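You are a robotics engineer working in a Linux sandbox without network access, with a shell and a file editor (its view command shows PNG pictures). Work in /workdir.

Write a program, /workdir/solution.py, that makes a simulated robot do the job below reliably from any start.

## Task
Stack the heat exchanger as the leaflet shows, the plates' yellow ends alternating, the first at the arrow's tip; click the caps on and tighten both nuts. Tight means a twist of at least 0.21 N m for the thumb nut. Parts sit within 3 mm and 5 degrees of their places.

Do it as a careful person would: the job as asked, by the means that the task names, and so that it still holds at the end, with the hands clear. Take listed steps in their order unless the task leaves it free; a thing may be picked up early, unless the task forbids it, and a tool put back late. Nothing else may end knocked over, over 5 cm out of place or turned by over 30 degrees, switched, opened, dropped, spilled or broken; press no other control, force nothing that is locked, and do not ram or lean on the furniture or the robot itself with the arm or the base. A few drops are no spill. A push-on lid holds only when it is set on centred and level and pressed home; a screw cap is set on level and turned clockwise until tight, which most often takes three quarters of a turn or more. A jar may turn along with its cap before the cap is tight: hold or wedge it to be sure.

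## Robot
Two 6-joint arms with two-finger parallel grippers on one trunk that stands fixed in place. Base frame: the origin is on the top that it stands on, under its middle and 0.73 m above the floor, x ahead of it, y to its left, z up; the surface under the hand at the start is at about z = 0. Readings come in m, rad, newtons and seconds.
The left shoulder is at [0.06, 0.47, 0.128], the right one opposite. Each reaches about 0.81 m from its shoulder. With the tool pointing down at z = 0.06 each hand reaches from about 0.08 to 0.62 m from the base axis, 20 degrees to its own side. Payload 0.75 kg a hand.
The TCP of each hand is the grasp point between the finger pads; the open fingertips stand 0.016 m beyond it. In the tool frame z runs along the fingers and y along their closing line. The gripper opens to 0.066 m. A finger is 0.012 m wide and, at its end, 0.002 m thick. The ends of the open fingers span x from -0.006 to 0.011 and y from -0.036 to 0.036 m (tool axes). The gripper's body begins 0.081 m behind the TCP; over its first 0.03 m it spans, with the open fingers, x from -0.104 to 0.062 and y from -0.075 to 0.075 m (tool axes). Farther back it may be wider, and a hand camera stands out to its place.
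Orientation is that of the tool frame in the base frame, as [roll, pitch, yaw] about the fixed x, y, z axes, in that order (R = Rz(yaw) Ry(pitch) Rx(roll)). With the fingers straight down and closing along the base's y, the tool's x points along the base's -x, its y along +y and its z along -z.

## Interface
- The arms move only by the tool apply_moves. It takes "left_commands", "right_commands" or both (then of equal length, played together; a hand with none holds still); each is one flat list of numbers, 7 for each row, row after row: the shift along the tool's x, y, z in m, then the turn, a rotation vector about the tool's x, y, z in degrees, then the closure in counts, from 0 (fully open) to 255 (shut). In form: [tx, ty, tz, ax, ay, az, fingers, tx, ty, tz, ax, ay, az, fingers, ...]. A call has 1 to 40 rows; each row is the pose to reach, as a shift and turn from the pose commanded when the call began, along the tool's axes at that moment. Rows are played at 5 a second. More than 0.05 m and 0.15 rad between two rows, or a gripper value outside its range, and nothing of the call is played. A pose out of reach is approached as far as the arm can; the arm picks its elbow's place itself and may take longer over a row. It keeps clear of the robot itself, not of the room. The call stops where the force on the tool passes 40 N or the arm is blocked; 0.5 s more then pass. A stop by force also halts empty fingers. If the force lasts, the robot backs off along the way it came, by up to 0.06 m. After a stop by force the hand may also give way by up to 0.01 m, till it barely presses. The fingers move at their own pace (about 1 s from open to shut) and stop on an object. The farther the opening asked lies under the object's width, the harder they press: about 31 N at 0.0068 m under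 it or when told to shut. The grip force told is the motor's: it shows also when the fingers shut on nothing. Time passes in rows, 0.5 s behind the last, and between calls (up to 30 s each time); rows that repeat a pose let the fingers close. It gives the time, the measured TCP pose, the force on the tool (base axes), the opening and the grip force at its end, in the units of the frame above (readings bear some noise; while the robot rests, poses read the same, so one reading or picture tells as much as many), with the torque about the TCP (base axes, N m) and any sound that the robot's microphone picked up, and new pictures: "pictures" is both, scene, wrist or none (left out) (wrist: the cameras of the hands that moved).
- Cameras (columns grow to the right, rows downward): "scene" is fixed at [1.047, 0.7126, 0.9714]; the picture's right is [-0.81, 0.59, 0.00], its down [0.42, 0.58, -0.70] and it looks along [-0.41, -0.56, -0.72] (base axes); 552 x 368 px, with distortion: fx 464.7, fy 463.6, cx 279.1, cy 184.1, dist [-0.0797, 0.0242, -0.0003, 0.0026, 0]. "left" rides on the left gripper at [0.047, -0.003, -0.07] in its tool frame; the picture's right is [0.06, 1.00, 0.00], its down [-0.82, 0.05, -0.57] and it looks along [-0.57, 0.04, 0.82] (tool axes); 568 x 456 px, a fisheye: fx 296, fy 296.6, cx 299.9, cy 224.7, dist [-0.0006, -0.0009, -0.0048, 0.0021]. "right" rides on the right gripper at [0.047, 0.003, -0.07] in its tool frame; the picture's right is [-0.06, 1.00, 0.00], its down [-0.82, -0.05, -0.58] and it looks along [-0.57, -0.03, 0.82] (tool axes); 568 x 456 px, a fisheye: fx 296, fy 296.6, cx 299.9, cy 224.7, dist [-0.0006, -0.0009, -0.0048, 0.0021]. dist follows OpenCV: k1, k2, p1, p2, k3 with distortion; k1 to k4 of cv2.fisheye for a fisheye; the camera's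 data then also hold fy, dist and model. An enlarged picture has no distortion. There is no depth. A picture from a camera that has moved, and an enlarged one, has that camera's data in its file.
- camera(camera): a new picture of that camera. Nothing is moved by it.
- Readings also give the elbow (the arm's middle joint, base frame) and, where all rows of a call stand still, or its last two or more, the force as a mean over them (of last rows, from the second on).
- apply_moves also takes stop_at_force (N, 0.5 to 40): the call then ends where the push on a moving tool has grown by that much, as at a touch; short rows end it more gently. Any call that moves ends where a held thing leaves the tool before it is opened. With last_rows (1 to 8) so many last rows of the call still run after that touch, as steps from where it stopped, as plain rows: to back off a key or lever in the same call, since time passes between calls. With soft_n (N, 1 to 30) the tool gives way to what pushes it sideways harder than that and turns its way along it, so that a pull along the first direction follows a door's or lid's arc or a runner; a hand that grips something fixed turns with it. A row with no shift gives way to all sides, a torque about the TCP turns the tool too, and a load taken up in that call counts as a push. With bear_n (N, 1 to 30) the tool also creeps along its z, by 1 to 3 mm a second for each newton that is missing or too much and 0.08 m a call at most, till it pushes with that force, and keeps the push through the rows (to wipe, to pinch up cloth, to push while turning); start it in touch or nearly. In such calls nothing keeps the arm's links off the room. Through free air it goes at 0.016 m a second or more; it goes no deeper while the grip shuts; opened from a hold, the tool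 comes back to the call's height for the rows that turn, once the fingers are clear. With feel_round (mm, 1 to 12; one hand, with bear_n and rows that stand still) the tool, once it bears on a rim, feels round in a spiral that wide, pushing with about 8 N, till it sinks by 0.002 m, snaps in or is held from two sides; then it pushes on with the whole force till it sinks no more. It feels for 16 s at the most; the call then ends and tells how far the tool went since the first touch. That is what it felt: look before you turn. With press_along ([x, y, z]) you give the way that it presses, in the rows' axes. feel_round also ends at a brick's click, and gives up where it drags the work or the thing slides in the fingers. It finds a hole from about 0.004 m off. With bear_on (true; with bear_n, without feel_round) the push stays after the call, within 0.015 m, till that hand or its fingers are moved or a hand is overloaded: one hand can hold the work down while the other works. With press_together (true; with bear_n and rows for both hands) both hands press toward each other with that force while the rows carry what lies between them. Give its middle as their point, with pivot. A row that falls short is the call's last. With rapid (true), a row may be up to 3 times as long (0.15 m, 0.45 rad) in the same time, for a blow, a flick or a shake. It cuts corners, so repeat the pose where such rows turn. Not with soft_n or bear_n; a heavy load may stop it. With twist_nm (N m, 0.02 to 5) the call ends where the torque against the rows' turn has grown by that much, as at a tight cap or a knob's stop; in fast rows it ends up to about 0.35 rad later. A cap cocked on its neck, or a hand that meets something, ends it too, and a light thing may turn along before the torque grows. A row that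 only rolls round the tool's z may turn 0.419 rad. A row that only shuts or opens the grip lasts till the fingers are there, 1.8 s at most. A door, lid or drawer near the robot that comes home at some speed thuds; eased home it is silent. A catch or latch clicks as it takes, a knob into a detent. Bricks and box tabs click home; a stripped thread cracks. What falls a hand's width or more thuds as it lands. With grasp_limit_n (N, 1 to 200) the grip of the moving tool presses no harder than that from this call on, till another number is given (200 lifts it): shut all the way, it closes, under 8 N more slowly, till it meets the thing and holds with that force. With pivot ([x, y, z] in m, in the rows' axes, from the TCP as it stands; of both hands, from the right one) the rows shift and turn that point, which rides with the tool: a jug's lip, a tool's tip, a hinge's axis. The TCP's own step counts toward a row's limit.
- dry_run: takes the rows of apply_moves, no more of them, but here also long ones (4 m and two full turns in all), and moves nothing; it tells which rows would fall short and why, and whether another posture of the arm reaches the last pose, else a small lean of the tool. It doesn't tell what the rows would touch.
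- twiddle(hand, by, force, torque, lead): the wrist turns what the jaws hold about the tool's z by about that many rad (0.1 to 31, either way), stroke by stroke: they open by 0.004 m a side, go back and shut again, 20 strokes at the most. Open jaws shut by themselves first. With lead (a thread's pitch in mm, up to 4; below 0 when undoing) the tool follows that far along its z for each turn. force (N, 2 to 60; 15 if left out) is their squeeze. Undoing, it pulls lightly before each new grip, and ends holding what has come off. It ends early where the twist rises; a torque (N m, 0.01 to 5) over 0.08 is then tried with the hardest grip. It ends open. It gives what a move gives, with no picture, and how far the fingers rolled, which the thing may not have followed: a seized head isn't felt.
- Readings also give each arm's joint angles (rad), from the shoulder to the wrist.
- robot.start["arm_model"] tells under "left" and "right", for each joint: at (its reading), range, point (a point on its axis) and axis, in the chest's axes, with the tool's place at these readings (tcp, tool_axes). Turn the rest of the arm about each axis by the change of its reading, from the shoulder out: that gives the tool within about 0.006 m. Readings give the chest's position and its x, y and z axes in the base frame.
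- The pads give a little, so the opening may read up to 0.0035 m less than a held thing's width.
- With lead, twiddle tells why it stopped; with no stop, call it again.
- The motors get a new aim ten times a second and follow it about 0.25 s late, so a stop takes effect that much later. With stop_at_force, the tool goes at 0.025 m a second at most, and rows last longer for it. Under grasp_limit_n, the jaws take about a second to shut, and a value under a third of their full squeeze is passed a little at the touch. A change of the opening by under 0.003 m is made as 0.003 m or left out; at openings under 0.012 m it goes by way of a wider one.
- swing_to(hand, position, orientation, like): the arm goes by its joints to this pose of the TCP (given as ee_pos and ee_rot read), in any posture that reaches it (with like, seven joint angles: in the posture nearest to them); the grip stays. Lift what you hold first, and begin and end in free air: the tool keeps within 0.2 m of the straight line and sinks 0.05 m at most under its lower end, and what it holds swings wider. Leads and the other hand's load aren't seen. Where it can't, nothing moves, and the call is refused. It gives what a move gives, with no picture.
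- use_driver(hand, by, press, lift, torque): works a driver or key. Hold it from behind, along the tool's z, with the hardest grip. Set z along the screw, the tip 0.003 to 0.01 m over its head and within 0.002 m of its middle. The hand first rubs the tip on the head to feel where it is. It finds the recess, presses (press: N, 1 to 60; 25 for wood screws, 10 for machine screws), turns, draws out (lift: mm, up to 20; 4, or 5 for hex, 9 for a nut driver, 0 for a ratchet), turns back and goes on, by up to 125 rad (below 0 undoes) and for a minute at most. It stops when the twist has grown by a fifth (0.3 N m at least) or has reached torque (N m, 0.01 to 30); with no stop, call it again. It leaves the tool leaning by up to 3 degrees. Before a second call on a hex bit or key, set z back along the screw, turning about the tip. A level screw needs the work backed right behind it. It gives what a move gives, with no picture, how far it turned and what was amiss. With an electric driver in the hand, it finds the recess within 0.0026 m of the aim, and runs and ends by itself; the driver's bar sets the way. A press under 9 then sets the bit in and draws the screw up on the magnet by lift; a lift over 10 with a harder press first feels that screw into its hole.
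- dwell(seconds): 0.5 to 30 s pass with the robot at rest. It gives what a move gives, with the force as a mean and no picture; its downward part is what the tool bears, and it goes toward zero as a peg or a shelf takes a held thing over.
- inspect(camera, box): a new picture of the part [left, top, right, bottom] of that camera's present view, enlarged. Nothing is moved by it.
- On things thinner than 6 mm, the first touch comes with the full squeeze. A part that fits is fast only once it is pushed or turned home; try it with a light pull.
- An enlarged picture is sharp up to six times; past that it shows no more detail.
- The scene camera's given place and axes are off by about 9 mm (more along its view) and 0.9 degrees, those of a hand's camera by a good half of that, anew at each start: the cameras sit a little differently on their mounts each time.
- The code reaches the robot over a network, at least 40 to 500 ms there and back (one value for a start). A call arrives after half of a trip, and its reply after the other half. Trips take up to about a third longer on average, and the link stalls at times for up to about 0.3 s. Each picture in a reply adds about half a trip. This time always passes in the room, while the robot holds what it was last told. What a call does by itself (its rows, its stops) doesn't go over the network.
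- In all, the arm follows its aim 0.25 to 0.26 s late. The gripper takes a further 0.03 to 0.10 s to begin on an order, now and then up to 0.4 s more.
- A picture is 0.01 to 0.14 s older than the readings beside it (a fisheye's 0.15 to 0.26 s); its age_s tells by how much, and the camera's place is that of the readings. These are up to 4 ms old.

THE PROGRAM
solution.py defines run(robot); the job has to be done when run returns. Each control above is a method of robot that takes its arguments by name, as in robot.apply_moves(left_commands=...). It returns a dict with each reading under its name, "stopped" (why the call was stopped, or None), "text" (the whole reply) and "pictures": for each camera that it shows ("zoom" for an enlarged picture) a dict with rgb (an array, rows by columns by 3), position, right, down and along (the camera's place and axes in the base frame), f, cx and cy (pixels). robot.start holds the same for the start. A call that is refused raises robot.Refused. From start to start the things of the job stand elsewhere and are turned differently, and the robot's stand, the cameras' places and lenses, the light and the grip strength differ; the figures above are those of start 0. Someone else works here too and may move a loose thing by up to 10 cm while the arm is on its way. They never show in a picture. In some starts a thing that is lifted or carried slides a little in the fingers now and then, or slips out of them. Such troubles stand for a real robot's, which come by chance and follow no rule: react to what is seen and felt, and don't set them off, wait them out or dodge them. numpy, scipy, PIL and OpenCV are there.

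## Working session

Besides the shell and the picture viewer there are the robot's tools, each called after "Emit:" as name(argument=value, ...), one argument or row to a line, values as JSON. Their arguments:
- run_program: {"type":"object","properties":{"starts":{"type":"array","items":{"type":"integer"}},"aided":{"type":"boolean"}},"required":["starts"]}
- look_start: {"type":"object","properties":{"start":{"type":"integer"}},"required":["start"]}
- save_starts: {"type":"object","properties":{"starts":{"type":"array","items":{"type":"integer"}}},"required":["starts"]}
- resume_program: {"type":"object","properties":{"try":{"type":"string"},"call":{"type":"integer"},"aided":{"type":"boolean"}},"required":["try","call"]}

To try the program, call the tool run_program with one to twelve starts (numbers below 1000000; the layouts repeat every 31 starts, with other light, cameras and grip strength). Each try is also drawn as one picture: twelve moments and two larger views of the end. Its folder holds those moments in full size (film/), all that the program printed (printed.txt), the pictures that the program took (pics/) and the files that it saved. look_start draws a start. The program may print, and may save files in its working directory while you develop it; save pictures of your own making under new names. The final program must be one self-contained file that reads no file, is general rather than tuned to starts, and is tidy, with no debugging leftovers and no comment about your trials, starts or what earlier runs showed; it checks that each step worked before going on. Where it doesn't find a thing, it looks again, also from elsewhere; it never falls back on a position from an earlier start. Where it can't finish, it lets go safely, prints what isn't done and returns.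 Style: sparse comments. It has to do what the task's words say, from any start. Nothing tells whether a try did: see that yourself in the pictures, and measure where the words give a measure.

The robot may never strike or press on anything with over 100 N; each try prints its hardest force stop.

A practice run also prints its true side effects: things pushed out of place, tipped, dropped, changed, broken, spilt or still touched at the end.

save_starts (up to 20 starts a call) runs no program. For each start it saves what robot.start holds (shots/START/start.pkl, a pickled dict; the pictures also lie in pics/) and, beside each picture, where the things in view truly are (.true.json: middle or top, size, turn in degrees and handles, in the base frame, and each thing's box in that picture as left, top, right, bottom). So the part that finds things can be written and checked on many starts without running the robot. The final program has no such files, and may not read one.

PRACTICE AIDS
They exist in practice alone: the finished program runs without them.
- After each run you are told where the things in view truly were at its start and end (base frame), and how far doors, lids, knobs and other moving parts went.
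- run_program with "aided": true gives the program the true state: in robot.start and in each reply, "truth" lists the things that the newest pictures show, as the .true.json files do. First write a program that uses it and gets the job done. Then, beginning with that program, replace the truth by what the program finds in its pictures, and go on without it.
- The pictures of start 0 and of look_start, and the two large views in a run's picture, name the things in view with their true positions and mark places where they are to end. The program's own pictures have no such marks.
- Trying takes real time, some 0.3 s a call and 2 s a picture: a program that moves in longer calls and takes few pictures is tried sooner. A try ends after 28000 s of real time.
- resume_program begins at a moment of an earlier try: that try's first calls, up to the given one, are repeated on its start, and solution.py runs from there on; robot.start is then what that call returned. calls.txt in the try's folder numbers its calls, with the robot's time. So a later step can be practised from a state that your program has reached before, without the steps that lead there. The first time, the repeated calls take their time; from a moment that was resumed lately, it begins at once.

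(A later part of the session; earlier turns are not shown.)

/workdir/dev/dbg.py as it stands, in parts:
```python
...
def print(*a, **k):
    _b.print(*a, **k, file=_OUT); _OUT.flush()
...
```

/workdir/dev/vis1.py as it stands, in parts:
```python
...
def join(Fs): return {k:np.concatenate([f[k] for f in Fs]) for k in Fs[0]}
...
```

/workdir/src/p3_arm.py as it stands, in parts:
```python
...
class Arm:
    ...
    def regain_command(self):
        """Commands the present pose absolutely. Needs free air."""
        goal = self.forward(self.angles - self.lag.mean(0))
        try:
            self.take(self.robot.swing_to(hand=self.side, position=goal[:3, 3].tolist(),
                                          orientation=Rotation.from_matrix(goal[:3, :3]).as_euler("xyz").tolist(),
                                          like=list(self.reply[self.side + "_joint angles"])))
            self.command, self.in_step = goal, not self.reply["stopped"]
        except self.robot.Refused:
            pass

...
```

```bash
cd /workdir; ls runs/053_start156/pics | tail -4; python3 - <<'EOF'
import cv2,glob,numpy as np
ims=[]
for d in sorted(glob.glob('/workdir/runs/053_*')):
    f=sorted(glob.glob(d+'/film/*.png'))[-1]; im=cv2.imread(f); h,w=im.shape[:2]
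    c=cv2.resize(im[int(.30*h):int(.72*h),int(.36*w):int(.68*w)],(400,350),interpolation=cv2.INTER_CUBIC)
    cv2.putText(c,d[-3:],(5,22),0,0.8,(255,255,255),2); ims.append(c)
cv2.imwrite('/tmp/ends.png',np.vstack([np.hstack(ims[i:i+4]) for i in (0,4,8)])); print(im.shape)
for d in sorted(glob.glob('/workdir/runs/053_*')):
    L=[l.split() for l in open(d+'/calls.txt')]
    print(d[-3:],'swing_to at',[(l[0],l[1]) for l in L if l[3]=='swing_to'][2:],'cameras',sum(l[3]=='camera' for l in L),'inspects',sum(l[3]=='inspect' for l in L))
EOF
```

```text
727_zoom.json
727_zoom.png
973_zoom.json
973_zoom.png
(400, 640, 3)
156 swing_to at [] cameras 111 inspects 42
157 swing_to at [('311', '669.3')] cameras 114 inspects 46
158 swing_to at [('128', '370.4'), ('285', '722.7')] cameras 117 inspects 44
159 swing_to at [] cameras 115 inspects 42
160 swing_to at [] cameras 110 inspects 42
161 swing_to at [] cameras 107 inspects 42
162 swing_to at [('521', '987.9')] cameras 120 inspects 43
163 swing_to at [] cameras 109 inspects 42
164 swing_to at [] cameras 109 inspects 46
165 swing_to at [] cameras 109 inspects 42
166 swing_to at [] cameras 115 inspects 44
167 swing_to at [] cameras 116 inspects 42
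```

View /tmp/ends.png

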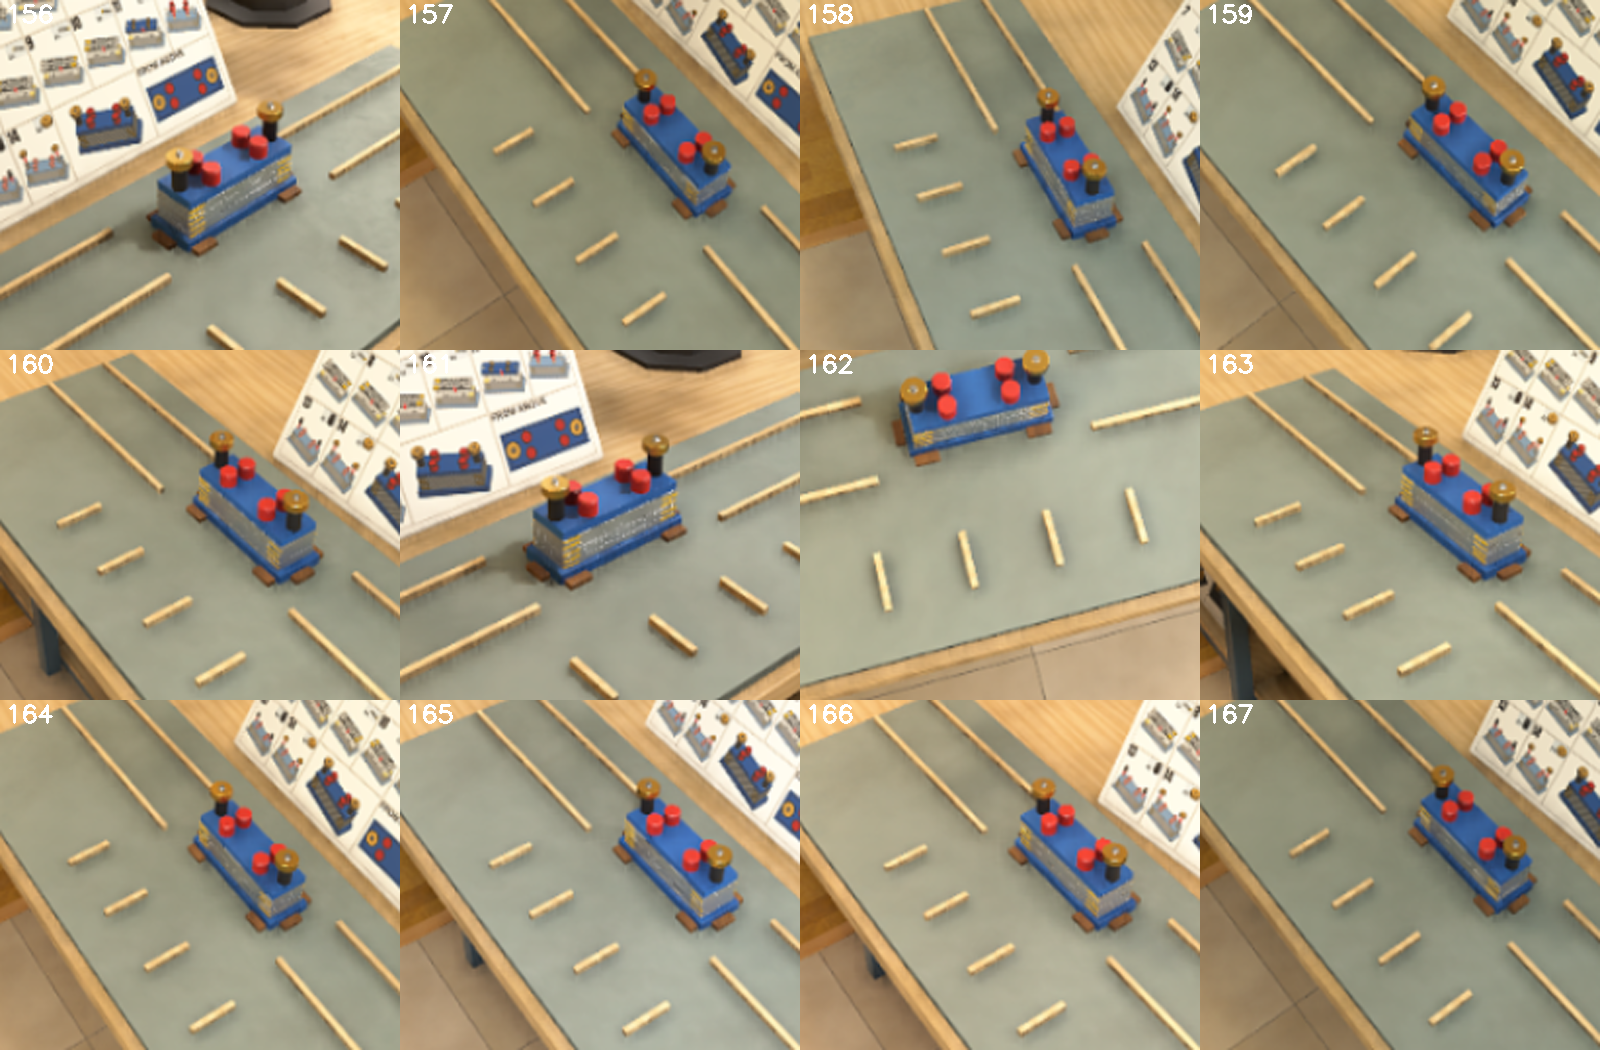

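```bash
cd /workdir; python3 - <<'EOF'
import cv2,glob,numpy as np,json,re,os
rows=[]
for st,call in ((157,311),(158,128),(158,285),(162,521)):
    d=f'/workdir/runs/053_start{st}'
    L=[l.split() for l in open(d+'/calls.txt')]
    print(st,[' '.join(l[:2]+l[3:]) for l in L[call-9:call+4]])
    F=sorted([f for f in glob.glob(d+'/pics/*.png')],key=lambda f:int(os.path.basename(f).split('_')[0]))
    shots=[l for l in L if l[3] in('camera','inspect')]
    F=[f for f in F if int(os.path.basename(f).split('_')[0])>0]
    k=sum(int(l[0])<call for l in shots); print(len(F),len(shots),[os.path.basename(f) for f in F[k-1:k+3]])
    ims=[]
    for f in F[k-1:k+3]:
        im=cv2.resize(cv2.imread(f),(400,320)); cv2.putText(im,f'{st} {os.path.basename(f)[:-4]}',(5,22),0,0.7,(0,255,255),2); ims.append(im)
    rows.append(np.hstack(ims))
cv2.imwrite('/tmp/m.png',np.vstack(rows))
EOF
```

```text
157 ['303 654.7 camera', '304 657.6 apply_moves', '305 657.8 camera', '306 659.5 apply_moves', '307 661.0 apply_moves', '308 662.5 apply_moves', '309 666.2 apply_moves', '310 668.3 apply_moves', '311 669.3 swing_to', '312 671.4 apply_moves', '313 671.6 camera', '314 674.9 apply_moves', '315 678.7 apply_moves']
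160 160 ['342_left.png', '351_left.png', '354_left.png', '356_left.png']
158 ['120 354.0 camera', '121 357.9 apply_moves', '122 358.3 camera', '123 360.4 apply_moves', '124 362.2 apply_moves', '125 363.9 apply_moves', '126 367.4 apply_moves', '127 369.1 apply_moves', '128 370.4 swing_to', '129 372.8 apply_moves', '130 373.5 camera', '131 385.9 apply_moves', '132 390.0 apply_moves']
161 161 ['152_right.png', '161_right.png', '165_right.png', '167_right.png']
158 ['277 706.0 camera', '278 709.9 apply_moves', '279 710.3 camera', '280 712.4 apply_moves', '281 714.1 apply_moves', '282 716.0 apply_moves', '283 719.1 apply_moves', '284 721.5 apply_moves', '285 722.7 swing_to', '286 725.1 apply_moves', '287 725.5 camera', '288 729.6 apply_moves', '289 732.8 apply_moves']
161 161 ['321_right.png', '330_right.png', '333_right.png', '335_right.png']
162 ['513 975.2 inspect', '514 977.4 apply_moves', '515 978.6 apply_moves', '516 979.8 apply_moves', '517 981.5 apply_moves', '518 982.9 apply_moves', '519 985.0 apply_moves', '520 987.0 apply_moves', '521 987.9 swing_to', '522 989.9 apply_moves', '523 990.0 camera', '524 994.0 apply_moves', '525 996.7 apply_moves']
163 163 ['558_zoom.png', '568_right.png', '571_right.png', '574_zoom.png']
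```

View /tmp/m.png

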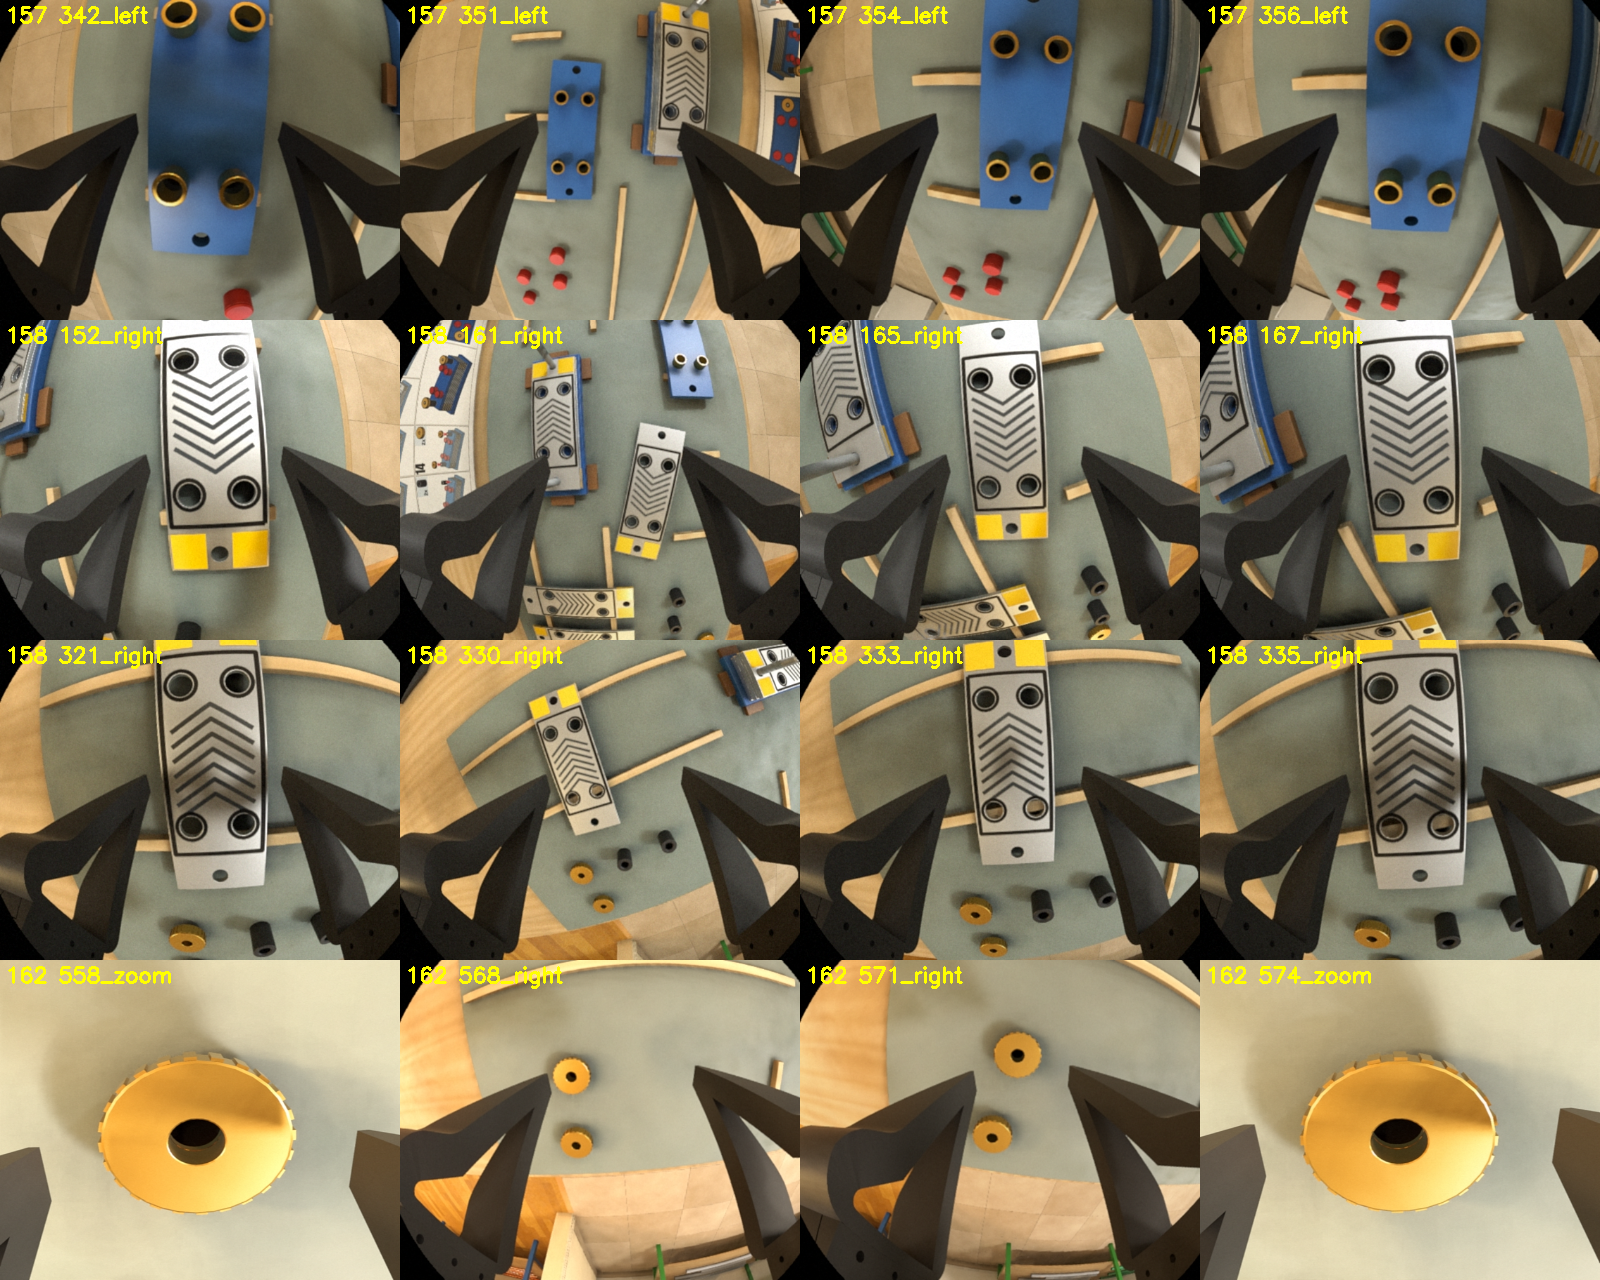

